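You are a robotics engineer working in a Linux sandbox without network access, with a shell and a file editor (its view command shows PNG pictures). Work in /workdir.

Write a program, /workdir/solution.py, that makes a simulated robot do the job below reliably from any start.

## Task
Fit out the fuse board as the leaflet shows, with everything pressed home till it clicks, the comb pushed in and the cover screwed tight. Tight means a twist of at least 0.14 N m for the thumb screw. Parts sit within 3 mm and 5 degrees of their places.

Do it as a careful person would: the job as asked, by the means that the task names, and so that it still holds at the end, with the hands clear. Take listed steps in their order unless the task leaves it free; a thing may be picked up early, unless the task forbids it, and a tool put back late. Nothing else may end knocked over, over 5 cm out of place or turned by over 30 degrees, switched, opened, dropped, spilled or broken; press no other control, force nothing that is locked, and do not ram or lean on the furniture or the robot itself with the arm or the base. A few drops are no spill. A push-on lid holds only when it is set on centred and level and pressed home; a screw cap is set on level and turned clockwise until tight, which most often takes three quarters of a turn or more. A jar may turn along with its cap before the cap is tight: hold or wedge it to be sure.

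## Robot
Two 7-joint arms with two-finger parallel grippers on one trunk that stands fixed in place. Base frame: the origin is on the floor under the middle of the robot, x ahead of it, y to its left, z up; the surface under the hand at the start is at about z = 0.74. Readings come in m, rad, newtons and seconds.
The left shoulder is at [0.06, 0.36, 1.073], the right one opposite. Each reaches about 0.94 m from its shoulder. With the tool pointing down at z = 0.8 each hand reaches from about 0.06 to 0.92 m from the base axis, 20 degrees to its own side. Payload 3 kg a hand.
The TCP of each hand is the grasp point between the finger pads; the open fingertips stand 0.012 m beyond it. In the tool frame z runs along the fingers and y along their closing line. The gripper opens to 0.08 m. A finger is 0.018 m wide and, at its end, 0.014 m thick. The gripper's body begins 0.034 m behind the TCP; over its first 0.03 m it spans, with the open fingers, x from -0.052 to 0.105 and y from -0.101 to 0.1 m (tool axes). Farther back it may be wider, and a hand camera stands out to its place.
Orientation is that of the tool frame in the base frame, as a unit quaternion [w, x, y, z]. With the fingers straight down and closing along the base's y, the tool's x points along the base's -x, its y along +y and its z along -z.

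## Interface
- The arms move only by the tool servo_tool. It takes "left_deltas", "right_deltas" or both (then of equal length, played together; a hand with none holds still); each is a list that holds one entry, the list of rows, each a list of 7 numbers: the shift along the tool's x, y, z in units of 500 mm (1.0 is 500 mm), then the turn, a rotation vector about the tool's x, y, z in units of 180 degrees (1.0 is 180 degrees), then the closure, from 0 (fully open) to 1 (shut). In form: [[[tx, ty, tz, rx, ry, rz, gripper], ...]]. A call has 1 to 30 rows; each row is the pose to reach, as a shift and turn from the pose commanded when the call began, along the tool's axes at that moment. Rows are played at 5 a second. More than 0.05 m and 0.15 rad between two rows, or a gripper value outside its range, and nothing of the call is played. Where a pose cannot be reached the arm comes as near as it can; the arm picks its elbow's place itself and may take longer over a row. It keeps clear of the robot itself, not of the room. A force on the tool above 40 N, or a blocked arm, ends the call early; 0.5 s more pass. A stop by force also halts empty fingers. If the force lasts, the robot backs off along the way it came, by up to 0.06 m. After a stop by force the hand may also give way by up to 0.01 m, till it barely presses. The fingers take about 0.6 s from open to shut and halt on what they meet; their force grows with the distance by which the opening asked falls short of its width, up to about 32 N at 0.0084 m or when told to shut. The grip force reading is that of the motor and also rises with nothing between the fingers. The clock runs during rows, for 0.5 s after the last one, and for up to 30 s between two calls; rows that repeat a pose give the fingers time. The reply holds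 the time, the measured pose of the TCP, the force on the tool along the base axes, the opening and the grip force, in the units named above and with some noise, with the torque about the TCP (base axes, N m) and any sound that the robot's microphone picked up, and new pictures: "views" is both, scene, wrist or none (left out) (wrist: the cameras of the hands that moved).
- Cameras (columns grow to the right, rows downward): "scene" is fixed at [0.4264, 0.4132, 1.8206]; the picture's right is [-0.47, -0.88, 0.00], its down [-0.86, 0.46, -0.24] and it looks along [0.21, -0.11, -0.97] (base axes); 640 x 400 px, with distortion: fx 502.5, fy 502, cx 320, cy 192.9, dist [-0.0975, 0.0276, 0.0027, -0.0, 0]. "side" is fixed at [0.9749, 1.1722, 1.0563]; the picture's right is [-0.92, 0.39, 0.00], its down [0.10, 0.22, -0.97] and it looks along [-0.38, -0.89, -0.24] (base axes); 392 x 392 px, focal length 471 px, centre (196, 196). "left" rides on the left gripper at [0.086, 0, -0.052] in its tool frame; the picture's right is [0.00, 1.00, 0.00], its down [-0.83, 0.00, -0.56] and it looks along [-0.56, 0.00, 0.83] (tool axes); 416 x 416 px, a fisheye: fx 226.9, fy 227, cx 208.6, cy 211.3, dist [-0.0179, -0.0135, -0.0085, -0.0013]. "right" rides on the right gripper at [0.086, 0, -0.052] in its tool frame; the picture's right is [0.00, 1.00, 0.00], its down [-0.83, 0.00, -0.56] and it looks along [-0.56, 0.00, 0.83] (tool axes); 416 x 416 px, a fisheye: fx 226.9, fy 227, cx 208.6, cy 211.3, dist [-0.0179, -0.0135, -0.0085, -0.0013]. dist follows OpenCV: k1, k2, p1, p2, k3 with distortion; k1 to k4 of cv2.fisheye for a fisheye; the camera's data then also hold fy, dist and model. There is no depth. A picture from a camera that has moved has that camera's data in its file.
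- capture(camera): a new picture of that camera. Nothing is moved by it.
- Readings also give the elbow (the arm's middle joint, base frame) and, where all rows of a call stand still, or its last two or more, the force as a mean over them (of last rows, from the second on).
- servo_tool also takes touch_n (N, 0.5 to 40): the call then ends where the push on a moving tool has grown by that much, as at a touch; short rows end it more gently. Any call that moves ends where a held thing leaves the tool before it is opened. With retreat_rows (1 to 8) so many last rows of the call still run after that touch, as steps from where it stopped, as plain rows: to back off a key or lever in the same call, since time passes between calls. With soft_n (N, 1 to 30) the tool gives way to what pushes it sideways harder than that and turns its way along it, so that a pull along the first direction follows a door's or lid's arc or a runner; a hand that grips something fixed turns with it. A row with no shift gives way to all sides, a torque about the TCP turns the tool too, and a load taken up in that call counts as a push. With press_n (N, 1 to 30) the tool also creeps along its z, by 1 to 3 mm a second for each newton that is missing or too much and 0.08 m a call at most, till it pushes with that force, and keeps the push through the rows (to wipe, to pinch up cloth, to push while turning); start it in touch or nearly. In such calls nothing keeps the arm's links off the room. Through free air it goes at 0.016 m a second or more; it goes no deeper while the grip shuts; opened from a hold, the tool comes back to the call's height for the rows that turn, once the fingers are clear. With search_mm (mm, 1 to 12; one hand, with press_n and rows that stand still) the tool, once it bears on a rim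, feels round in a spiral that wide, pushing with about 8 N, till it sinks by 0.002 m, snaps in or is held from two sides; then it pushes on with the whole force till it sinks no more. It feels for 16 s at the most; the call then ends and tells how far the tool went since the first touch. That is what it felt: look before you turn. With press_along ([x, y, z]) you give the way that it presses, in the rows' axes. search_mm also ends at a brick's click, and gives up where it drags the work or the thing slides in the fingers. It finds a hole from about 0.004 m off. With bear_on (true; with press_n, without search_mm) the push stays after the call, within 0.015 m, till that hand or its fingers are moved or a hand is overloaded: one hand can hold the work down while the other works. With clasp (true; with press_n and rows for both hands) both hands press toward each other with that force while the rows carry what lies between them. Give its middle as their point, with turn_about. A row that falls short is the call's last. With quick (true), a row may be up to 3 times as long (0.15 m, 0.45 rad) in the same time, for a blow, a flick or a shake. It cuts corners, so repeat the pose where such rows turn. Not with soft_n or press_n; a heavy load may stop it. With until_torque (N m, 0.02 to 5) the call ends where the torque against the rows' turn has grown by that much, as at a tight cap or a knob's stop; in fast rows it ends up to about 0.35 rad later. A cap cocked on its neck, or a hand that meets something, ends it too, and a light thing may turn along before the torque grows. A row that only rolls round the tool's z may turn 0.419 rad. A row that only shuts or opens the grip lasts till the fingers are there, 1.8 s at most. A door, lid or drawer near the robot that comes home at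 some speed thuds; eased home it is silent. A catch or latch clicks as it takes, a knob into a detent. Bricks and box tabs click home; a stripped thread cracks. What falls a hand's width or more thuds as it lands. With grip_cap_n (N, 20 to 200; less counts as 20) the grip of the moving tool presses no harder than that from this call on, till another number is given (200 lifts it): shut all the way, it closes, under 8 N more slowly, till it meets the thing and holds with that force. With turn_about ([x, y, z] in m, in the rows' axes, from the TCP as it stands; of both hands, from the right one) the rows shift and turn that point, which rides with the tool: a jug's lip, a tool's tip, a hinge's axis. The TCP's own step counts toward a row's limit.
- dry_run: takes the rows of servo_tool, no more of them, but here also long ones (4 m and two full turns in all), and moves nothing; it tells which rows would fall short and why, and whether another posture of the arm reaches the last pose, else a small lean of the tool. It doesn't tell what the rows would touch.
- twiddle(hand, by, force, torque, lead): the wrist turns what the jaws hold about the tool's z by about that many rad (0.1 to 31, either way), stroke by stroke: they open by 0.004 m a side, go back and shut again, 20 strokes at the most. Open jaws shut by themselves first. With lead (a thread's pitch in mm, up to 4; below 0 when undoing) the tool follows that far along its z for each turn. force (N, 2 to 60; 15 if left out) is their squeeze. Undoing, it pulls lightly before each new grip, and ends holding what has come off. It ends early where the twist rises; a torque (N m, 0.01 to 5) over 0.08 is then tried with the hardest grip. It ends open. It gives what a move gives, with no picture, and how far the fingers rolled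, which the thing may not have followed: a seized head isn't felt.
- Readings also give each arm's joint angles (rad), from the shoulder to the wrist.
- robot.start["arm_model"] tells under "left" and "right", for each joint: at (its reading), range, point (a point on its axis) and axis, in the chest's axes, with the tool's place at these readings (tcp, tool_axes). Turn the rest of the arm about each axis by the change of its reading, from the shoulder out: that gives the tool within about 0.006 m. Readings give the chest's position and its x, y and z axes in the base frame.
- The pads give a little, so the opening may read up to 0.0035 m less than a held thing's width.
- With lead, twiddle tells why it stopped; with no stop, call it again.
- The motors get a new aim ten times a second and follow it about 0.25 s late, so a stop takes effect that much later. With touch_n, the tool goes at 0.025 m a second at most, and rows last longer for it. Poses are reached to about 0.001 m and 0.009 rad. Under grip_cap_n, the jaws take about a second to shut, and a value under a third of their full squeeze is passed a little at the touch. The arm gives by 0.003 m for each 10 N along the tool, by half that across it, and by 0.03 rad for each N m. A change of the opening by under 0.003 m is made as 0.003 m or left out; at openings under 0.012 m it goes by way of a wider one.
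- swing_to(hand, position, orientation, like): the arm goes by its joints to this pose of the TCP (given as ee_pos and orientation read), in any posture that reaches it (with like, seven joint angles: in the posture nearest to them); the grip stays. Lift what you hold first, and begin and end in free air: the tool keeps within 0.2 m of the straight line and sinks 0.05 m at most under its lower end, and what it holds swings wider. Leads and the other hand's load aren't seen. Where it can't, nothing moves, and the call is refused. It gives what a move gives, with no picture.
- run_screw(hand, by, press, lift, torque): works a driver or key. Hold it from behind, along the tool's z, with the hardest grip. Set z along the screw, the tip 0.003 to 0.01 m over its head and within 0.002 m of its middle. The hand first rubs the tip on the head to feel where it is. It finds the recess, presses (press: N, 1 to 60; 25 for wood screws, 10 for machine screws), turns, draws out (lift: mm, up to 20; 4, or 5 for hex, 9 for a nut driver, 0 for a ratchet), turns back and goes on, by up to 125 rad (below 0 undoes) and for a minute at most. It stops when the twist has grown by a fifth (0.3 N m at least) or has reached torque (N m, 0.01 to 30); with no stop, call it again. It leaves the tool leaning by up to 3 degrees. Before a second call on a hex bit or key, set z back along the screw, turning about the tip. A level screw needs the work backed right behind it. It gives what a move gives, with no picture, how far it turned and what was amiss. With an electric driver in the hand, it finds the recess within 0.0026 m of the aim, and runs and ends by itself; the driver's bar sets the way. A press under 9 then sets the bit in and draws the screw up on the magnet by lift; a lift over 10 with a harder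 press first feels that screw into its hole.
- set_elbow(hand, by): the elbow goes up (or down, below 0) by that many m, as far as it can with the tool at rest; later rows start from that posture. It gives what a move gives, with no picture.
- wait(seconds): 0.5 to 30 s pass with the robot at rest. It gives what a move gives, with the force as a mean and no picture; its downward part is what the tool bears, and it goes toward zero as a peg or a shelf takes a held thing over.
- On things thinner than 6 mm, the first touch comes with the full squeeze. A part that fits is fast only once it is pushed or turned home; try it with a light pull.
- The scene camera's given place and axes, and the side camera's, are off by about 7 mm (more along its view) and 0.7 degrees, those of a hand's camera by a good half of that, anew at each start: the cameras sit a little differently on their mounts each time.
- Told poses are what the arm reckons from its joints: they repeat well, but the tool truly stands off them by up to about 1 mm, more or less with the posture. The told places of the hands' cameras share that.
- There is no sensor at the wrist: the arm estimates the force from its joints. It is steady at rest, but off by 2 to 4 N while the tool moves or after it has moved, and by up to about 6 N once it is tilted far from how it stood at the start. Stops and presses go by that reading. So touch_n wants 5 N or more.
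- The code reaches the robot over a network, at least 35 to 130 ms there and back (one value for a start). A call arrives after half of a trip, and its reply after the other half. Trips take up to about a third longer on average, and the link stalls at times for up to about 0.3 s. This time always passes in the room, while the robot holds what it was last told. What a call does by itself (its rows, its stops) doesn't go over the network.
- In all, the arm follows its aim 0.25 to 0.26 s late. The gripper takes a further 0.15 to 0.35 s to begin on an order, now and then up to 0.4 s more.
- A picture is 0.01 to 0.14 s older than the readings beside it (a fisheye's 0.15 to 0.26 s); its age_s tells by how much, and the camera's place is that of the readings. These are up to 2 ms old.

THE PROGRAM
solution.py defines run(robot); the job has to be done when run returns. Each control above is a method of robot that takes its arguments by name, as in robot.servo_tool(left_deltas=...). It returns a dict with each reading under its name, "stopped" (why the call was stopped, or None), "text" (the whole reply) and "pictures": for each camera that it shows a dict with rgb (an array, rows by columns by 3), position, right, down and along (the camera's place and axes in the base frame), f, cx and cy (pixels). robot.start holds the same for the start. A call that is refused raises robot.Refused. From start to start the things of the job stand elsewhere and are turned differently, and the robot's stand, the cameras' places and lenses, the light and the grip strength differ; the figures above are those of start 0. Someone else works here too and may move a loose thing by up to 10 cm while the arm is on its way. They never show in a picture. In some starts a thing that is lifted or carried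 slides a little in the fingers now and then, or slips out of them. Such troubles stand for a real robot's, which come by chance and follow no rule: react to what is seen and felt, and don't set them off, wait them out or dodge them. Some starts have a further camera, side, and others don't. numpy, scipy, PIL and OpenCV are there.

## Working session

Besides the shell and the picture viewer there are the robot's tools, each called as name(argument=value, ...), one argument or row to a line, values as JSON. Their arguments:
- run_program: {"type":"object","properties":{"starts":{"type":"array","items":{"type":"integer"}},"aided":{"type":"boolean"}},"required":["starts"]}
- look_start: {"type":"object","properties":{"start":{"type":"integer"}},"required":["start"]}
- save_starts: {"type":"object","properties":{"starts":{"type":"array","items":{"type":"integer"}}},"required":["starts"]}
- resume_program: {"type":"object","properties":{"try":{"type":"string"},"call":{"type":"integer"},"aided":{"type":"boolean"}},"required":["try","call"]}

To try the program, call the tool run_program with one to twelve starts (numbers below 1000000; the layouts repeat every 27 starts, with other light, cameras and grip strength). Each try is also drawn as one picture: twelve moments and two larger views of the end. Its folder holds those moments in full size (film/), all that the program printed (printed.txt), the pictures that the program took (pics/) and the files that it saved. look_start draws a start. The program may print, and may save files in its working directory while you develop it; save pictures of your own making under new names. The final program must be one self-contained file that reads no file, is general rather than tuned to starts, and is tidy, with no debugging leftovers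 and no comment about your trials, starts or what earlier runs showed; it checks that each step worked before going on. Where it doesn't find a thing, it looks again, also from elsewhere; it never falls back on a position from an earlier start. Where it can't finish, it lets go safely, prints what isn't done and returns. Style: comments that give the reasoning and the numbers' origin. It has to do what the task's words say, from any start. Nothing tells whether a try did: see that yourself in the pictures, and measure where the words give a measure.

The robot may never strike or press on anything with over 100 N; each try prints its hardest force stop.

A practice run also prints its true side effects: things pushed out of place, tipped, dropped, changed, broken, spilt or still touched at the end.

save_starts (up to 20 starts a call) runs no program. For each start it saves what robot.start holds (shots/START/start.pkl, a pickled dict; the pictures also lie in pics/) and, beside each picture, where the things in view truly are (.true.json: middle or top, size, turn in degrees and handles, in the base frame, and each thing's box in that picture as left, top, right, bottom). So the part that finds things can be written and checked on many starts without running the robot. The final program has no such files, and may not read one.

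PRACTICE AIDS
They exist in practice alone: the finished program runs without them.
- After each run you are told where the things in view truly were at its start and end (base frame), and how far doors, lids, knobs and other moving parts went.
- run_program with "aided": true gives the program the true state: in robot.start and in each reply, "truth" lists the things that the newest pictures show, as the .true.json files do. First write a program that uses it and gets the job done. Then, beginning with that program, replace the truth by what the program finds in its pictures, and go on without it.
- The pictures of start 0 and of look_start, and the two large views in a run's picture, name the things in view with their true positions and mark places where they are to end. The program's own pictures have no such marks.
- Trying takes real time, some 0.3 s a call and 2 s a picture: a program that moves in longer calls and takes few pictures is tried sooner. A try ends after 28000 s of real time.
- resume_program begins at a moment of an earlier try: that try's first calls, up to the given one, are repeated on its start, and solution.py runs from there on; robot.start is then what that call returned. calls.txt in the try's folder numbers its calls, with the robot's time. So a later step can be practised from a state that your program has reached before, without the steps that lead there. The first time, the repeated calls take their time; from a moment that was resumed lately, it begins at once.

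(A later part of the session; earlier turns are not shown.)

```bash
cd /workdir; cat src/60_arm.py src/70_scene.py
```

```text
# --------------------------------------------------------------------------------------
# The arms.
# --------------------------------------------------------------------------------------

DOWN = spin(y=np.pi)  # the tool with its fingers straight down and its camera toward -x
LET_GO = 2.5 * MM  # each finger's way when it lets go


class Setback(Exception):
    """A step did not go as planned. The job looks again and carries on from what it sees."""


class NoWay(Setback):
    """A pose cannot be reached, and the arm has not moved."""


class Arm:
    def __init__(self, robot, side):
        self.robot, self.side = robot, side
        model = robot.start["arm_model"][side]
        chest = pose(robot.start["chest position"], np.transpose(robot.start["chest axes"]))
        self.points = apply(chest, model["point"])
        self.axes = unit(np.array(model["axis"]) @ chest[:3, :3].T)
        self.zero = np.array(model["at"])
        self.limits = np.transpose(model["range"])
        self.zero_pose = chest @ pose(model["tcp"], np.transpose(model["tool_axes"]))
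        self.closure = 0.0
        self.clicked = False  # a part has snapped in, and has not popped out again
        self.read(robot.start)

    def read(self, reply):
        def reading(name):
            return np.array(reply[f"{self.side}_{name}"])

        self.pose = pose(reading("ee_pos"), Rotation.from_quat(np.roll(reading("orientation"), -1)).as_matrix())
        self.joints, self.opening, self.force = reading("joint angles"), float(reading("opening")), reading("force")
        for sound in re.findall("snap|pop", " ".join(re.findall("heard:.*", reply["text"]))):
            self.clicked = sound == "snap"
        return reply["stopped"]

    def forward(self, joints):
        """The tool's pose, and a point and the direction of each joint's axis."""
        T, points, axes = np.eye(4), [], []
        turns = Rotation.from_rotvec(self.axes * (joints - self.zero)[:, None]).as_matrix()
        for point, axis, turn in zip(self.points, self.axes, turns):
            points.append(apply(T, point))
            axes.append(T[:3, :3] @ axis)
            T = T @ pose(point - turn @ point, turn)
        return T @ self.zero_pose, np.array(points), np.array(axes)

    def posture(self, goal):
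        """Joint angles for this pose with the elbow up, or None if a joint nears its limit."""
        reach = goal[:2, 3] - self.points[0, :2]
        bearing = np.arctan2(reach[1], reach[0])
        sense = self.axes[0, 2]
        upright = Rotation.align_vectors([-UP], [goal[:3, 2]])[0].as_matrix() @ goal[:3, :3]
        joints = np.array([sense * bearing, 0.3, 0, 2.0, 0, 0.85, sense * (bearing - heading(pose(turn=upright) @ DOWN))])
        for _ in range(25):
            T, points, axes = self.forward(joints)
            error = np.r_[goal[:3, 3] - T[:3, 3], 0.3 * turn_of(goal @ inverse(T))]
            if abs(error).max() < 0.3 * MM:
                middle = self.limits[:, 6].mean()
                joints[6] = middle + wrap(joints[6] - middle)
                inside = (joints > self.limits[0] + 0.08) & (joints < self.limits[1] - 0.08)
                # Below 0.55 rad the elbow is nearly stretched, and the arm loses its reach.
                return joints if inside.all() and joints[3] > 0.55 else None
            rates = np.c_[np.cross(axes, T[:3, 3] - points), 0.3 * axes].T * (1, 1, 0.3, 1, 1, 1, 1)
            step = rates.T @ np.linalg.solve(rates @ rates.T + 1e-4 * np.eye(6), error) * (1, 1, 0.3, 1, 1, 1, 1)
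            joints = joints + step / max(1, abs(step).max() / 0.4)
        return None

    def play(self, poses, **options):
        """Sends poses as rows, and returns why they stopped early, if they did.

        The rows count from the measured pose, which takes out any sag.
        """
        steps = [inverse(self.pose) @ T for T in poses]
        rows = [[*(D[:3, 3] / 0.5).tolist(), *(turn_of(D) / np.pi).tolist(), self.closure] for D in steps]
        stopped = self.read(self.robot.servo_tool(**{f"{self.side}_deltas": [rows]}, **options))
        if stopped and "left the tool" in stopped:
            self.grip(0)  # gives the fingers the time to show that they are empty
            raise Setback("the part has slipped out of the fingers")
        return stopped

    def follow(self, poses, stride=0.04, **options):
        """Goes through the poses in straight lines, `stride` a row. Returns why it stopped early."""
        rows, last = [], self.pose
        for T in poses:
            turn = turn_of(T @ inverse(last))
            count = int(max(np.linalg.norm(T[:3, 3] - last[:3, 3]) / stride, np.linalg.norm(turn) / 0.13)) + 1
            for share in np.arange(1, count + 1) / count:
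                rows.append(pose(last[:3, 3] + share * (T[:3, 3] - last[:3, 3]), (spin(*turn * share) @ last)[:3, :3]))
            last = T
        # The last pose is repeated so that the arm is at rest for readings and pictures. Calls
        # are kept to 20 rows: a row's turn, at most 0.13 rad each, cannot pass half a circle.
        rows.append(last)
        for first in range(0, len(rows), 20):
            stopped = self.play(rows[first:first + 20], **options)
            if stopped:
                return stopped
        return None

    def move(self, *poses, stride=0.04, **options):
        """A move through free air, which has to arrive."""
        stopped = self.follow(poses, stride, **options)
        distance, angle = apart(self.pose, poses[-1])
        if stopped or distance > 6 * MM or angle > 4 * DEG:
            raise Setback(stopped or f"the {self.side} arm fell short")

    def set_opening(self, opening):
        """The fingers go to this opening during the next move."""
        self.closure = float(np.clip(1 - opening / 0.08, 0, 1))

    def grip(self, opening):
        self.set_opening(opening)
        self.play([self.pose] * 2)

    def seize(self, width):
        """Shuts the fingers. If they do not meet a thing of that width, they open again."""
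        opening, self.clicked = self.opening, False
        self.grip(0)
        note("gripped", self.side, opening=self.opening * 1e3, width=width * 1e3, force=self.force)
        # The pads give by about a millimetre.
        if abs(self.opening + MM - width) > 3 * MM:
            self.grip(opening)
        return self.closure == 1

    def release(self):
        """Opens shut fingers just far enough to come free."""
        if self.closure == 1:
            self.grip(self.opening + MM + 2 * LET_GO)

    def press(self, force):
        """Pushes down that hard, and gives way sideways so that the work is not dragged along."""
        self.play([self.pose] * 8, press_n=force, press_along=(-self.pose[2, :3]).tolist(), soft_n=2)
        self.ease()

    def feel_round(self, width):
        """Feels for the opening that a part bears beside, in a spiral of that many millimetres."""
        self.play([self.pose] * 2, press_n=8, press_along=(-self.pose[2, :3]).tolist(), search_mm=width)
        self.ease()

    def wipe(self, step):
        """Makes a slow, level step while bearing on something with 6 N."""
        self.play([shift(*share * step) @ self.pose for share in np.linspace(-0.3, 1, 24).clip(0)],
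                  press_n=6, press_along=(-self.pose[2, :3]).tolist())

    def ease(self):
        """Takes back most of a push, so that the hand does not lunge. The arm gives 0.3 mm a newton."""
        self.play([shift(z=0.3 * MM * max(self.force[2] - 4, 0)) @ self.pose] * 2)

    def is_twisted(self):
        """The arm picks its elbow's place itself, which may creep aside till a joint is at its limit."""
        joints = self.posture(self.pose)
        return joints is not None and abs(joints[2] - self.joints[2]) > 0.7

    def untwist(self):
        self.read(self.robot.swing_to(hand=self.side, position=self.pose[:3, 3].tolist(), like=self.posture(self.pose).tolist(),
                                      orientation=np.roll(Rotation.from_matrix(self.pose[:3, :3]).as_quat(), 1).tolist()))

    def twiddle(self, by, torque, pitch):
        """Turns a knob. Returns how far, and whether it came to a stop at that torque."""
        reply = self.robot.twiddle(hand=self.side, by=by, torque=torque, lead=pitch)
        stopped = self.read(reply)
        self.set_opening(self.opening)
        return reply["fingers rolled"], "rose to the torque" in (stopped or "")

    def route(self, goal):
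        """Poses on the straight line to the goal, turned the way that the joints can follow."""
        joints = self.posture(goal)
        if joints is None:
            raise NoWay("a pose is out of reach")
        count = int(max(apart(self.pose, goal)[0] / 0.039, abs(joints - self.joints).max() / 0.11)) + 1
        return [pose(self.pose[:3, 3] + share * (goal[:3, 3] - self.pose[:3, 3]),
                     self.forward(self.joints + share * (joints - self.joints))[0][:3, :3])
                for share in np.arange(1, count) / count] + [goal]


# --------------------------------------------------------------------------------------
# What is known about the bench, and how the left hand gets about in it and looks at it.
# --------------------------------------------------------------------------------------

FULL = BENCH + 82 * MM  # the top of the full box; of the things as they are laid out, only the leaflet is higher
COVER_TOP = 64.5 * MM  # above the bench, once the cover is on
OVER_LEAFLET = BENCH + 0.33
# Merits: a thing in plain view has 1.2 to 1.6 at its true pose, one in shade or before its own
# colour 0.7 and more. On its wrong side it may reach 1.3, and at a wrong place 0.5.
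SURE, LIKELY, FOUND = 1.4, 1.15, 0.6
GRIPPED = (0.01, 0.0003, 0.01, 0.01, 0.2, 0.01)  # a held part can only slide and turn between the pads
LENT = (0.01, 0.002, 0.01, 0.015, 0.2, 0.015)  # seen from the other arm, the errors of both add to that
UNMOVED = (0.0005, 1, 0.0005, 1, 0.01, 1)
COMPASS = np.array([spin(z=k * np.pi / 8)[:3, 0] for k in range(16)])
LEVELS = 20  # voxels of 4 mm, up to the top of the full box


class Scene:
    def __init__(self, robot):
        self.robot = robot
        self.arm, self.helper = Arm(robot, "left"), Arm(robot, "right")
        self.camera = Camera(robot.start["pictures"]["left"])
        self.box, self.leaflet = Thing("box", box_shape()), Thing("leaflet", leaflet_shape())
        self.rack = Thing("rack", rack_shape())
        self.parts = leaflet_order(self.box)
        self.bench = None
        self.reserved = []  # (shape, pose) of the hand where it needs room, which is to be kept free
        self.held = None  # the part in the hand
        self.in_hand = None  # and its pose in the tool frame
        self.lent = self.in_helper = None  # the same for the right hand
        self.stalls = 0  # how often the part has not gone in since it was last gripped; after two, it is set down
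        self.chance = np.random.default_rng(0)  # so that a second look comes from other sides

    def known(self, *without):
        return [t for t in (self.box, self.leaflet, self.rack, *self.parts)
                if t.pose is not None and t not in (self.held, self.lent, *without)]

    def solids(self, *without):
        return [(t.shape, t.pose) for t in self.known(*without)]

    def missing(self):
        return [p for p in self.parts if p.pose is None and not p.home]

    def is_covered(self):
        return any(p.home for p in self.parts if isinstance(p, Cover))

    # Getting about

    def body(self, tool):
        """The hand, and what it holds, as (shape, pose)."""
        hand = hand_shape(round(self.arm.opening / MM)), tool
        return [hand] + ([(self.held.shape, tool @ self.in_hand)] if self.held else [])

    def cruise(self):
        """A height that clears all but the leaflet. A part that has fallen may lie on top of the others."""
        tops = [apply(T, shape.corners)[:, 2].max() for shape, T in self.solids(self.leaflet)]
        return max([FULL] + tops + [FULL + p.shape.radius for p in self.missing() if p.guess is not None]) + 13 * MM

    def above(self, tool, level=None):
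        """The tool raised or lowered so that all that moves with it is just above the things, or a level."""
        level = level or self.cruise()
        return shift(z=level - min(apply(T, s.corners)[:, 2].min() for s, T in self.body(tool))) @ tool

    def is_free(self, tool, relief):
        return all(relief.headroom(shape, T[:3, :3], T[None, :3, 3])[0] > 2 * MM for shape, T in self.body(tool))

    def rise(self, level=None):
        """Goes up to above the things. Where there is room, a held part is drawn in from the bench's
        edge on the way: if it should fall, it has to stay on the bench."""
        way, top = [self.arm.pose], self.above(self.arm.pose, level)[2, 3]
        relief = Relief(self.solids(), 10 * MM) if self.held else None
        while (left := top - way[-1][2, 3]) > 3 * MM:
            T = way[-1]
            if self.held:
                aside = [X for X in (shift(*step) @ T for step in 25 * MM * COMPASS) if self.is_free(X, relief)]
                T = max([T] + aside, key=lambda X: min(self.bench.margin(apply(X @ self.in_hand, self.held.shape.middle)), 0.12))
            way.append(shift(z=min(left, 16 * MM)) @ T)
        if way[1:]:
            self.arm.follow(way[1:])

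    def travel(self, goal):
        """Goes to a pose above the things, bending the way round the leaflet where needed."""
        route = [max(T, self.above(T), key=lambda X: X[2, 3]) for T in self.arm.route(goal)[:-1]] + [goal]
        wide, narrow = (Relief(self.solids(), gap) for gap in (12 * MM, 1 * MM))
        if not self.is_free(goal, narrow):
            raise NoWay("the hand has no room at a pose")
        bulge = np.sqrt(np.sin(np.pi * np.arange(1, len(route) + 1) / len(route)).clip(0))
        away = -self.leaflet.pose[:3, 1] if self.leaflet.pose is not None else UP
        for relief, detour in itertools.product((wide, narrow), (0, 0.03, 0.06, 0.1, 0.15)):
            way = [shift(*(share * detour * away)) @ T for share, T in zip(bulge, route)]
            if all(self.is_free(T, relief) for T in way[:-1]):
                return self.arm.move(*way)
        raise NoWay("there is no free way")

    def descend(self, goal, force=8):
        """Goes to a pose among the things, feeling its way. Returns how far it stayed short."""
        stopped = self.arm.follow([goal], touch_n=force)
        if stopped and "changed by as much" not in stopped:
            raise Setback(stopped)
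        return np.linalg.norm(goal[:3, 3] - self.arm.pose[:3, 3])

    # Looking

    def look(self):
        """A picture from where the hand is. It also shows whether a held part has slid."""
        picture = self.robot.capture(camera="left")["pictures"]["left"]
        hand = [(hand_shape(round(self.arm.opening / MM), False), self.arm.pose)]
        if self.held:
            self.check_hold(View(self.camera, picture, hand))
        return View(self.camera, picture, hand + self.body(self.arm.pose)[1:])

    def look_from(self, tools, count=99):
        """Pictures from so many of the poses as can be reached."""
        views = []
        for tool in tools:
            if len(views) < count:
                with contextlib.suppress(NoWay):
                    self.travel(max(tool, self.above(tool), key=lambda T: T[2, 3]))
                    views.append(self.look())
        return views

    def viewpoint(self, point, height, turn):
        """A tool pose above a point, drawn in to where the arm is at ease."""
        shoulder = self.arm.points[0, :2]
        bearing = np.arctan2(*(point[:2] - shoulder)[::-1])
        radius = np.clip(np.linalg.norm(point[:2] - shoulder), 0.37, 0.76)
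        return shift(*shoulder, BENCH + height) @ spin(z=bearing) @ shift(x=radius) @ spin(z=turn) @ DOWN

    def overview(self, turn):
        """Pictures of all that the left arm can reach, from above the leaflet's top."""
        stops = (0.45, 30), (0.7, 22), (0.7, 0), (0.45, 0), (0.45, -30), (0.45, -55), (0.7, -45), (0.7, -22)
        points = [self.arm.points[0] + spin(z=bearing * DEG)[:3, 0] * radius for radius, bearing in stops]
        return self.look_from([self.viewpoint(point, 0.34, turn) for point in points])

    def look_round(self, point):
        """Pictures of a place from four sides; from higher up where the leaflet is in the way."""
        views = []
        for turn in (np.array([-135, -45, 45, 135]) + self.chance.uniform(-10, 10, 4)) * DEG:
            # The camera looks ahead of the fingers, so the hand stands back a little.
            views += self.look_from([self.viewpoint(point, height, turn) @ shift(x=back) for height, back in
                                     ((0.16, 0.04), (0.16, 0), (0.24, 0.04), (0.24, 0), (0.34, 0))], 1)
        return views

    def look_at_box(self):
        """Measures the box from over each end, as the hand stands when it holds the cover."""
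        stops = (100, 90), (-100, 90), (0, 0), (0, 180)
        self.measure(self.box, self.look_from(
            [self.box.pose @ shift_mm(x, -10, 130) @ spin(z=turn * DEG) @ DOWN for x, turn in stops], 2))

    def measure(self, thing, views):
        """Refines a thing's pose by new pictures. If they do not show it there, it is lost."""
        search = Search(views, self.solids(thing))
        if thing is self.box and not search.nearest(thing.shape, thing.pose):
            return  # the camera looks away from it
        merit, T = search.relocate(thing.shape, thing.pose)
        note("measure", thing.name, merit=merit, edges=search.edge_support(thing.shape, T), moved=mm(inverse(thing.pose) @ T))
        snap(views, thing.shape, T, self.solids(thing))
        # Someone may have moved it between the pictures, so the newest one has to show it by itself.
        search.layers = search.layers[-1:]
        note("newest", merit=search.merit(thing.shape, T), edges=search.edge_support(thing.shape, T), sees=len(search.nearest(thing.shape, T)))
        # The box fills the picture, so its colours fit even when it has been moved: edges decide.
        if merit < FOUND or search.nearest(thing.shape, T) and (
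                search.edge_support(thing.shape, T) < 0.27 if thing is self.box else search.merit(thing.shape, T) < 0.8 * FOUND):
            raise thing.lose("is not where it was")
        thing.pose = T

    def find_held(self, search, shape, tool, expected, slack):
        """The pose of a shape between the pads of the hand at `tool`, and whether it has slid there."""
        views, middle = [layer.view for layer in search.layers], shift(*shape.middle)
        found = [fit(shape, expected, views, search.known, np.minimum(slack, UNMOVED), tool)]
        if search.edge_support(shape, found[0]) < 0.62:
            for turn, x, z in itertools.product(range(-30, 31, 10), (-5, 0, 5), (0, 6)):
                T = tool @ shift_mm(x, 0, z) @ spin(y=turn * DEG) @ inverse(tool) @ expected
                T = fit(shape, T, views, search.known, slack, tool, (12, 9, 6, 4, 3, 2, 1.5))
                if not any(np.less(apart(T @ middle, X @ middle), (0.5 * MM, DEG)).all() for X in found):
                    found.append(T)
        # One picture tells a small part's pose only to 3 mm and 4 degrees, so beyond that it has to fit
        # clearly better. Edges decide: by their colour, the black pads could pass for a knob.
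        moves = np.array([apart(T @ middle, expected @ middle) for T in found]) / (MM, DEG)
        slid = (moves > (3, 4)).any(1)
        best = np.argmax(search.evidence(shape, found) - 0.005 * moves.sum(1) - 0.12 * slid * (shape.radius < 0.1))
        return found[best], slid[best]

    def check_hold(self, view):
        """Finds the held part between the fingers. If it has slid, the step has to be thought over."""
        part, tool = self.held, self.arm.pose
        search = Search([view], self.solids())
        T, slid = self.find_held(search, part.shape, tool, tool @ self.in_hand, GRIPPED)
        note("hold", part.name, gain=search.colour_gain(part.shape, T)[0], edges=search.edge_support(part.shape, T), moved=mm(inverse(tool) @ T @ inverse(self.in_hand)))
        snap([view], part.shape, T, search.known)
        # A true pose has a third of its edges at least, and its colours explain something.
        if search.edge_support(part.shape, T) + min(search.colour_gain(part.shape, T)[0], 0.1) < 0.27:
            if self.stalls < 2:
                self.stalls = 2
                raise Setback(f"the {part.name} does not lie in the fingers as it should")
        elif slid:
            self.in_hand = inverse(tool) @ T
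            raise Setback(f"the {part.name} has slid in the fingers")
        elif isinstance(part, Cover):
            # It fills the picture, so this is better than the pose from before the grip.
            self.in_hand = inverse(tool) @ T

    # Finding

    def on_bench(self, points):
        """Whether points are over the bench. The leaflet is left out, as it shows pictures of the parts."""
        local = apply(inverse(self.leaflet.pose), points)
        return (self.bench.margin(points) > 0) & ((local[..., 1] < 15 * MM) | (abs(local[..., 0]) > self.leaflet.shape.high[0]))

    def survey(self):
        """Finds the box, calibrates the camera on it, and then finds everything else."""
        box, leaflet = self.box, self.leaflet
        self.rise(OVER_LEAFLET)
        self.camera.error, views = np.eye(4), []
        for turn in (0, 90 * DEG, -60 * DEG):
            box.pose = leaflet.pose = None
            views += self.overview(turn)
            balance(self.camera, views)
            search = Search(views)
            search.set_region(np.array([0.7, 0.3]), 0.55, 0.27, 12 * MM)
            merits = []
            for thing in (box, leaflet):
                merit, thing.pose = search.find(thing.shape, thing.lies, lambda points: points[..., 0] > 0)
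                search.explain(thing.shape, thing.pose)
                merits.append(merit)
            note("survey", merits=np.round(merits, 2).tolist())
            if min(merits) > FOUND:
                break
        else:
            raise Setback("the box or the leaflet was not found")

        # x, y, z in the box's frame, the tool's turn, and its lean about its x and y.
        stops = ((0, -60, 340, 90, 0, 0), (0, -10, 170, 90, 0, 0), (0, -20, 130, 170, 0, 0), (0, -20, 130, 10, 0, 0),
                 (0, -30, 135, 90, 25, 0), (0, -30, 135, 90, -25, 0), (0, -60, 130, 90, 0, 25), (0, 0, 130, 90, 0, -20))
        close = self.look_from([box.pose @ shift_mm(x, y, z) @ spin(z=turn * DEG) @ DOWN @ spin(x=a * DEG, y=b * DEG)
                                for x, y, z, turn, a, b in stops])
        box.pose = calibrate(self.camera, box.shape, box.pose, close, self.solids(box))
        self.measure(box, close)
        search = Search(views + close, self.solids(leaflet))
        leaflet.pose = search.refine(leaflet.shape, leaflet.pose, LYING)
        search.explain(leaflet.shape, leaflet.pose)
        self.bench = Bench(search, box.pose)
        self.find_standing(search)
        self.bench = Bench(search, box.pose)

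    def find_standing(self, search):
        """Finds the parts that stand on the bench; large ones first, as they could hide small ones."""
        def order(part):
            return isinstance(part, Plug), part.shape.mark == PAINT["grey"], -np.prod(part.shape.high - part.shape.low)

        search.set_region(self.box.middle(), 0.52, 0.085, 4 * MM)
        merit, T = search.find(rack_shape(RACK_HOLES), FACES[:1], self.on_bench)
        note("found rack", merit=merit, at=mm(T))
        # These pictures are from far off, and each find is looked at again before it is gripped.
        if merit > FOUND / 2:
            self.rack.pose = T
            search.explain(rack_shape(RACK_HOLES), T)
            for screw, x in zip((p for p in self.parts if isinstance(p, Screw)), RACK_HOLES):
                screw.pose = T @ shift_mm(x, 0, 6)
        for part in sorted((p for p in self.parts if not isinstance(p, Screw)), key=order):
            merit, T = search.find(part.shape, FACES[:1], self.on_bench)
            note("found", part.name, merit=merit, at=mm(T))
            if merit > FOUND / 2:
                part.pose = T
                search.explain(part.shape, T)

    def seek(self, search, thing, point):
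        """The merit and the pose of a thing that may have fallen anyhow near this point."""
        def best():
            worths = search.worths(shape, found)
            # What is at rest neither hangs in the air nor is sunk into something.
            worths -= np.clip([(abs(search.gap(shape, T)) / MM - 2.5) / 25 for T in found], 0, 0.3)
            worths[0] += 0.08
            return worths.max(), found[worths.argmax()]

        def on_cover(points):
            local = abs(apply(inverse(self.box.pose), points)[..., :2])
            return (local < self.box.shape.high[:2]).all(-1) & (local[..., 1] > 28 * MM)

        shape, step = thing.shape, max(4 * MM, thing.shape.radius / 20)
        search.set_region(point, 0.22, 0.15, step)
        merit, T = search.find(shape, thing.lies, self.on_bench)
        if not thing.loose:
            return merit, T
        # Flat on the bench is the likeliest, and is measured best. It may also be about where it
        # was, or lie on something, or lean against it.
        found = [T, search.refine(shape, search.relocate(shape, thing.guess)[1], LOOSE)]
        levels = round(LEVELS * 4 * MM / step)
        if best()[0] < SURE:
            found.append(search.find(shape, thing.lies, self.on_bench, levels, 12)[1])
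        if best()[0] < LIKELY and self.is_covered() and self.box.pose is not None:
            search.set_region(self.box.middle(), 0.16, 0.06, 2.5 * MM, BENCH + COVER_TOP)
            found.append(search.find(shape, thing.lies, on_cover, 1, 40)[1])
        if best()[0] < LIKELY:
            search.set_region(apply(best()[1], shape.middle), shape.radius + 0.04, 0.15, step)
            found.append(search.find(shape, thing.slants, self.on_bench, levels, 12)[1])
        # On another side it may fill the same outline.
        T = best()[1]
        found += [search.refine(shape, T @ turn, LOOSE, (9, 6, 4, 3, 2, 1.5)) for turn in look_alikes(shape)
                  if len(thing.lies) > 1 or turn[2, 2] > 0]
        note("seek", thing.name, found=[(round(float(best()[0]), 2), mm(best()[1]).tolist())])
        return best()

    def review(self, point):
        """Looks round a point, checks the known things there, and seeks those that are missing."""
        views = self.look_round(point)
        keep(self, views, point)
        parts = [p for p in self.parts if not p.home and p is not self.held]
        # Large things come first, as they hide and carry the small ones.
        for things in ([p for p in parts if isinstance(p, Cover)], [self.box], [p for p in parts if not isinstance(p, Cover)]):
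            search = Search(views, self.solids(*things))
            # Nothing else looks like the box, and it has to be found even if it is half hidden.
            enough = 0.7 * FOUND if self.box in things else FOUND
            for thing in things:
                if thing.pose is not None and search.shows(thing.shape, thing.pose):
                    merit, thing.pose = search.relocate(thing.shape, thing.pose)
                    note("review", thing.name, merit=merit)
                    if merit < enough:
                        thing.lose("has been moved")
            for thing in things:
                if thing.pose is not None:
                    search.explain(thing.shape, thing.pose)
            for thing in things:
                if thing.pose is None and thing.guess is not None and np.linalg.norm((thing.middle() - point)[:2]) < 0.25:
                    merit, T = self.seek(search, thing, point)
                    snap(views, thing.shape, T, search.known, 4)
                    if merit > enough:
                        thing.pose, thing.guess = T, None
                        search.explain(thing.shape, T)

    def find_again(self, thing):
        """Looks for a thing where it was last, and then all over the bench."""
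        def untried(points):
            return np.all([self.on_bench(points)] + [np.linalg.norm(points[..., :2] - place[:2], axis=-1) > 0.08
                                                     for place in thing.not_at], 0)

        last = thing.guess
        if last is not None:
            self.review(thing.middle())
        if thing.pose is None:
            search = Search(self.overview(self.chance.uniform(-1.5, 1.5)), self.solids())
            search.set_region(self.bench.points.mean(0), 0.55, 0.1, max(4 * MM, thing.shape.radius / 20))
            levels = 3 if isinstance(thing, Screw) else 1  # it may stand in the rack
            thing.guess = search.find(thing.shape, thing.lies, untried, levels)[1]
            thing.not_at.append(thing.middle())
            self.review(thing.middle())
        if thing.pose is None:
            thing.guess = last
            raise Setback(f"the {thing.name} was not found")
```

```bash
cd /workdir; cat src/65_kit.py src/30_parts.py
```

```text
# --------------------------------------------------------------------------------------
# The parts: where they go, and where they can be held.
# --------------------------------------------------------------------------------------

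# Points all over a finger's pad, in the tool frame.
PAD = np.array([(x, 0, z) for x in np.linspace(-7.5, 7.5, 6) for z in np.linspace(-6.5, 10.5, 9)]) * MM
HALF_TURNS = [spin(), spin(z=np.pi), spin(y=np.pi), spin(x=np.pi)]


def shift_mm(x=0.0, y=0.0, z=0.0):
    return shift(x * MM, y * MM, z * MM)


def tipped(angle, edge):
    """Tips a part toward the box's front by this many degrees, about its foot's edge at this y."""
    return shift_mm(y=edge) @ spin(x=angle * DEG) @ shift_mm(y=-edge)


class Faces:
    """Two opposite faces of a part, across an axis: those of a block, given in millimetres."""

    def __init__(self, axis, *extents, turn=0.0, cost=0.0):
        self.low, self.high = np.transpose(extents) * MM
        self.frame, self.cost = spin(z=turn), cost
        self.closing = self.frame[:3, axis]
        self.width = self.high[axis] - self.low[axis]
        middle, half = (self.low + self.high) / 2, (self.high - self.low) / 2
        # Places for the TCP: dense near the borders, where the depth of the grip is decided.
        outward = [np.r_[0, h / 3, h * 0.6, h + np.array([-8, -5, -2, 1, 3.5, 6.5, 8.5]) * MM].clip(0) for h in half]
        offsets = [np.unique(np.round(np.r_[-d, d] / (0.5 * MM))) * 0.5 * MM for d in outward]
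        offsets[axis] = [0]
        self.points = apply(self.frame, middle + np.array(list(itertools.product(*offsets))))

    def axes(self, ahead, side, lean):
        """The axes of a tool that closes on the faces and is leant from the direction nearest to `ahead`."""
        along, closing = unit(ahead - (ahead @ self.closing) * self.closing), side * self.closing
        return np.c_[np.cross(closing, along), closing, along] @ spin(y=lean)[:3, :3]

    def costs(self, axes, shape):
        """For a tool with these axes at each of the places: low if much of its pad is on the faces,
        and if its fingers stay clear of what stands out beyond them, like a flange."""
        pad = (self.points[:, None] + PAD @ axes.T) @ self.frame[:3, :3]
        contact = ((pad > self.low) & (pad < self.high)).all(2).mean(1)
        beyond = abs((shape.points - self.points[0]) @ self.closing) - self.width / 2
        points = (shape.points[(beyond > 0.7 * MM) & (beyond < 30 * MM)] - self.points[:, None]) @ axes
        clearance = np.maximum(abs(points[..., 0]) - 9 * MM, points[..., 2] - 12 * MM).min(1, initial=1)
        costs = 3 * (1 - np.sqrt(contact)) + 4 * (contact < 0.15) + np.maximum(0, 3 * MM - clearance) / (2 * MM)
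        return np.where((contact > 0.1) & (clearance > 0.8 * MM), costs, np.inf)


class Thing:
    loose = False  # whether it may be taken out of the way
    lies = FACES[:1]  # the ways in which it can lie on a flat top

    def __init__(self, name, shape):
        self.name, self.shape = name, shape
        self.pose = None  # in the base frame; None while it is not known
        self.guess = None  # while it is lost: the pose at which to look for it first
        self.not_at = []  # places where it was looked for in vain

    def middle(self):
        return apply(self.guess if self.pose is None else self.pose, self.shape.middle)

    def lose(self, why):
        """Forgets the pose, and gives the Setback to raise."""
        self.guess, self.pose, self.not_at = self.pose, None, []
        return Setback(f"the {self.name} {why}")


class Part(Thing):
    """A thing to be fitted. `seat` is its place in the box; lengths here are in millimetres."""

    loose = True
    lies = FACES
    slants = slants(90)  # the ways in which it can lean on something
    turns = HALF_TURNS[:1]  # about its middle, that leave it the same
    keyed = True  # whether its turn about the vertical matters
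    clicks = True
    resting = 0, 0, 1.5  # from its seat, where it stays when it is put in but not yet pushed home
    leeway = 2.5, 2.5, 2.5  # around the way from there to the seat
    entries = [(0, spin())]  # cost and pose, counted from there, where it may be let go
    poise = 5  # that high above, it is still clear of all that it could catch on
    aside = 0  # it comes down that far to the right, clear of its neighbour
    rests = [(0, spin())]  # cost and turn of each way to set it down from which it can be fitted
    lendable = True  # whether there is room on it for both hands

    def __init__(self, name, kind, shape, box, seat, faces):
        super().__init__(name, shape)
        self.kind, self.box, self.seat, self.faces = kind, box, shift_mm(*seat), faces
        middle = shift(z=shape.middle[2])
        self.twins = [middle @ turn @ inverse(middle) for turn in self.turns]
        self.home = False
        self.drags = 0  # since it was last gripped
        self.stopovers = 0  # how often it has been set down on its way
        self.tried = []  # tool poses at which it could not be gripped or put down

    def place(self):
        """Where it rests in the box, in the base frame."""
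        return self.box.pose @ self.seat @ shift_mm(*self.resting)

    def offset(self):
        """The part's pose in the frame of its seat, for the twin that fits best."""
        T = inverse(self.box.pose @ self.seat) @ self.pose
        return max((T @ twin for twin in self.twins), key=np.trace)

    def is_in_place(self):
        offset, half = self.offset(), np.array(self.resting) / 2
        straight = np.linalg.norm(turn_of(offset)[:3 if self.keyed else 2]) < 5 * DEG
        return straight and (abs(offset[:3, 3] / MM - half) < abs(half) + self.leeway).all()

    def failures(self, tool):
        """How often things went wrong with the tool at about this pose."""
        return sum(distance < self.shape.radius + 0.01 and angle < 15 * DEG
                   for distance, angle in (apart(T, tool) for T in self.tried))

    def join_box(self):
        """The part is home: from now on it is a piece of the box, and helps to measure it."""
        box = self.box
        box.shape = Shape(box.shape.solids + [shifted(s, self.seat[:3, 3]) for s in self.shape.solids], 4)
        self.home, self.pose, self.guess = True, None, None


# `thumb` is how the fingertips press a part: the height, the tool's turn, and the opening.

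class Bar(Part):
    turns = HALF_TURNS[:2]
    thumb = 22.5, 90, 36
    # Upright, the hand's body often meets the leaflet. A bar that is let go tipped by less
    # than 28 degrees falls back onto its foot.
    entries = [(angle / 7, tipped(angle, -6)) for angle in (0, 6, 11, 16, 20)]

    def __init__(self, name, colour, box, x):
        faces = [Faces(1, span(0, 85), span(0, 12), (0, 15)), Faces(2, span(0, 80), span(0, 8.2), (0, 22.5))]
        super().__init__(name, name, bar_shape(colour), box, (x, 66, 4), faces)


class Plate(Part):
    turns = HALF_TURNS
    clicks = False
    resting, leeway = (0, 0, 0), (2.5, 2.5, 12)
    thumb = 25.5, 90, 16
    poise = 28
    # Held by its ends, it goes in until the fingertips are just above the wall.
    entries = [(height / 20, shift_mm(z=height)) for height in (0.5, 8, 11, 14)]

    def __init__(self, name, box, x):
        faces = [Faces(axis, span(0, 64), span(0, 11), (0, 25.5)) for axis in range(3)]
        super().__init__(name, "plate", plate_shape(), box, (x, 93.5, 8.5), faces)


class Breaker(Part):
    thumb = 49.3, 0, 51
    poise, aside = 7.5, 3

    def __init__(self, name, colour, box, first, ways=1):
        xs = span(0, ways * PITCH - 0.35)
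        faces = [Faces(1, xs, span(0, 44.85), (49.3, 67.4)), Faces(0, xs, span(0, 82), (5.5, 49.3), cost=1),
                 Faces(0, xs, span(0, 44.85), (30, 67.4), cost=1)]
        faces += [Faces(2, xs, span(side * 31.7, 18.6), (0, 49.3), cost=1) for side in SIDES]
        seat = way(first + (ways - 1) / 2), 0, 5.8
        super().__init__(name, (colour, ways), breaker_shape(colour, ways), box, seat, faces)


class Comb(Part):
    turns = HALF_TURNS[::2]
    lies = FACES + [spin(x=-35 * DEG), spin(x=-145 * DEG)]  # the last two: on the tips of its pins
    clicks = False
    # It is laid on the ribs where a finger still fits between its spine and the breakers.
    resting = 0, -22.5, 0
    entries = [(angle / 10, shift_mm(z=0.3) @ tipped(angle, -10.1)) for angle in (5, 10, 15)]

    def __init__(self, box):
        faces = [Faces(axis, span(0, 123.5), (-10.1, -2.4), (0, 16)) for axis in (1, 2)]
        super().__init__("comb", "comb", comb_shape(), box, (way(7), -38.6, 25.4), faces)


class Cover(Part):
    lies, slants = FACES[:1], slants(700)[:36]  # it is too flat to turn over: up to 26 degrees
    clicks = lendable = False
    resting, poise = (0, 0, 0), 33

    def __init__(self, box):
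        faces = [Faces(0, span(side * 118.85, 11.7), span(0, 42), (31, 47)) for side in SIDES]
        super().__init__("cover", "cover", cover_shape(), box, (0, 0, 33.5), faces)


class Plug(Part):
    turns = HALF_TURNS[:2]
    thumb = 17, 0, 10
    resting, poise, aside = (0, 0, 1), 7, 3

    def __init__(self, name, box, number):
        xs = span(0, 17.1)
        faces = [Faces(1, xs, span(0, 44.5), (7, 17)), Faces(1, xs, span(0, 51.6), (0, 17), cost=1),
                 Faces(0, xs, span(0, 44.5), (0, 17), cost=0.5), Faces(2, xs, span(0, 44.5), (0, 17))]
        super().__init__(name, "plug", plug_shape(), box, (way(number), 0, 59.5), faces)


class Screw(Part):
    turns = [spin(z=k * np.pi / 3) for k in range(6)]
    lies = FACES[:3]  # the knob outweighs the shank, so on its side it lies level
    keyed = clicks = lendable = False
    resting, poise = (0, 0, 4.2), 14  # on the start of its thread, which is six turns of 0.7 mm long
    # It cannot be stood up on the bench, so a stopover only gives it another place and heading.
    rests = [(5 + abs(angle - 90) / 25, spin(x=angle * DEG) @ turn) for turn in turns for angle in (60, 90, 112)]

    def __init__(self, name, box, corner):
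        faces = [Faces(0, span(0, 19.6), span(0, 14), (20, 31.2), turn=k * np.pi / 6) for k in range(6)]
        super().__init__(name, "screw", screw_shape(), box, (*corner, 49.4), faces)


def leaflet_order(box):
    """The parts in the order of the leaflet's ten steps."""
    singles = enumerate(("yellow", "blue", "grey", "grey", "red", "green"), 5)
    return [Bar("neutral bar", "blue", box, -52), Bar("earth bar", "green", box, 52),
            Plate("left entry plate", box, -50), Plate("right entry plate", box, 50),
            Breaker("main switch", "red", box, 1, 2), Breaker("residual current switch", "blue", box, 3, 2),
            *(Breaker(f"{colour} breaker {number}", colour, box, number) for number, colour in singles),
            Comb(box), Cover(box),
            *(Plug(f"blanking plug {number}", box, number) for number in (11, 12)),
            *(Screw(f"thumb screw {number}", box, corner) for number, corner in enumerate(CORNERS, 1))]


# --------------------------------------------------------------------------------------
# The kit. Sizes are in millimetres and come from fitting these solids to close pictures.
# Each part's origin is the middle of its foot. The box has x along its rail, y to its back.
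# --------------------------------------------------------------------------------------

PITCH = 17.8  # of the ways on the rail
CORNERS = [(-118, 83), (118, -83), (118, 83), (-118, -83)]  # screw posts, crosswise
RACK_HOLES = (-63, -21, 21, 63)
SIDES = (-1, 1)


def way(number):
    return (number - 6.5) * PITCH


def box_shape():
    solids = [block((-130, 130), (-95, 95), (0, 4), "case"),
              block((-130, 130), (-95, -92), (0, 33.5), "case"),
              block((-130, 130), (92, 95), (0, 8.5), "case"),
              block((-22.3, 22.3), (92, 95), (0, 33.5), "case"),
              block((-107.4, 107.4), (-17.7, 17.7), (1, 11.3), "steel")]
    for side, colour in zip(SIDES, ("blue", "green")):
        solids += [block((side * 130, side * 127), (-95, 95), (0, 33.5), "case"),
                   block((side * 77.7, side * 130), (92, 95), (0, 33.5), "case"),
                   block((side * 107.4, side * 112), (-15, 15), (0.1, 23.2), "case")]
        for end in SIDES:
            x = side * 52
            solids += [block(span(x, 92.8), (66 + end * 10.1, 66 + end * 6), (1, 7), colour),
                       block((x + end * 46.4, x + end * 42.5), span(66, 20.2), (1, 7), colour)]
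    for x, y in CORNERS:
        solids += [block(span(x, 16.4), span(y, 16.4), (0.1, 54), "case"),
                   disc(x, y, 7.1, (1, 62), "case"), disc(x, y, 3.2, inlay(62), "brass", 8)]
    solids += [block(span(way(k), 9.8), span(0, 4.7), inlay(11.3), "black") for k in range(1, 13)]
    solids += [block(span(x, 4.2), (-78, -43.3), (1, 25.4), "case") for x in (-35.7, 53.4)]
    return Shape(solids, 4)


def breaker_shape(colour, ways):
    width = ways * PITCH - 0.35
    toggle = [(-14.6, 67.4), (0.8, 67.4), (-9.9, 75.3), (-16.7, 75.3)]
    solids = [block(span(0, width), (-41, 41), (5.5, 49.3), "white"),
              block(span(0, width), (-22.4, 22.4), (49.3, 67.4), "white"),
              prism(toggle, 0, *span(0, width - 4.5), colour),
              block(span(0, width - 2.3), (14.3, 20.2), inlay(67.4), colour)]
    for end in SIDES:
        solids.append(block(span(0, width), (end * 17.9, end * 41), (0, 5.5), "white"))
        for x in (np.arange(ways) - (ways - 1) / 2) * PITCH:
            solids += [disc(x, end * 32, 2.7, inlay(49.3), "grey", 8),
                       block(span(x, 9), (end * 40.5, end * 41.01), (24.6, 31.2), "grey")]
    return Shape(solids, 2.5, colour)


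def bar_shape(colour):
    return Shape([block(span(0, 85), span(0, 12), (0, 15), colour),
                  block(span(0, 80.3), span(0, 8.2), (1, 22.5), "brass")], 2, colour)


def plate_shape():
    return Shape([block(span(0, 55), span(0, 5), (0, 25.5), "black")]
                 + [block(span(0, 64), (s * 1.85, s * 5.5), (0, 25.5), "black") for s in SIDES], 2)


def comb_shape():
    return Shape([block(span(0, 123.5), (-10.1, -2.4), (0, 16), "orange")]
                 + [block(span(k * PITCH, 3.6), (-9, 9.5), (6.7, 9.3), "copper") for k in range(-3, 4)], 2)


def plug_shape():
    return Shape([block(span(0, 17.1), span(0, 44.5), (0, 17), "white"),
                  block(span(0, 17.1), span(0, 51.6), (5, 7), "white")], 1.5)


def cover_shape():
    solids = []
    for s in SIDES:
        solids += [block((-130, 130), (s * 22.6, s * 95), (28, 31), "white"),
                   block((s * 107.2, s * 130), (-95, 95), (28, 31), "white"),
                   block((s * 127, s * 130), (-95, 95), (0, 31), "white"),
                   block((-130, 130), (s * 92, s * 95), (0, 31), "white"),
                   block((s * 113, s * 124.7), (-21, 21), (31, 47), "white")]
    solids += [disc(x, y, 2.6, inlay(31), "black", 8) for x, y in CORNERS]
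    return Shape(solids + [block(span(0, 213.6), (35.3, 52.5), inlay(31), "label")], 4, "label")


def screw_shape():
    return Shape([disc(0, 0, 2, (0, 21), "steel", 8), disc(0, 0, 9.8, (20, 31.2), "black", 16)], 1.5)


def rack_shape(screws=()):
    """The block that the screws stand in. It is nearly the bench's colour: their knobs show it."""
    knobs = [disc(x, 0, 9.8, (25.2, 36.4), "black") for x in screws]
    return Shape([block(span(0, 164), span(0, 44), (0, 20.6), "block")] + knobs, mark="black" if knobs else None)


def leaflet_shape():
    """A board of 424 x 300 mm that leans back by 28 degrees, with the room for its prop."""
    back, top = 300 * np.sin(28 * DEG), 300 * np.cos(28 * DEG)
    return Shape([prism([(0, 0), (4, 0), (back + 4, top), (back, top + 2)], 0, -212, 212, "paper")], 8)


@functools.lru_cache(maxsize=None)
def hand_shape(opening, with_camera=True):
    """The gripper in its tool frame: the task's figures, and the other camera's view of it."""
    solids = [block((-32, 32), (-102, 102), (-126, -34), "white"),
              block((-53, -30), (-18, 18), (-86, -40), "black"),
              block((30, 106), (-18, 18), (-96, -44), "black") if with_camera else
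              block((30, 70), (-18, 18), (-96, -60), "black"),
              disc(0, 0, 48, (-260, -100), "white")]
    half = opening / 2
    for side in SIDES:
        finger = [(half, -36), (half + 26.5, -36), (half + 26.5, -20), (half + 14.5, 12), (half, 12)]
        outline = [(side * y, z) for y, z in finger][::side]
        solids.append(prism(outline, 0, -9.2, 9.2, "black"))
    return Shape(solids, 3)
```

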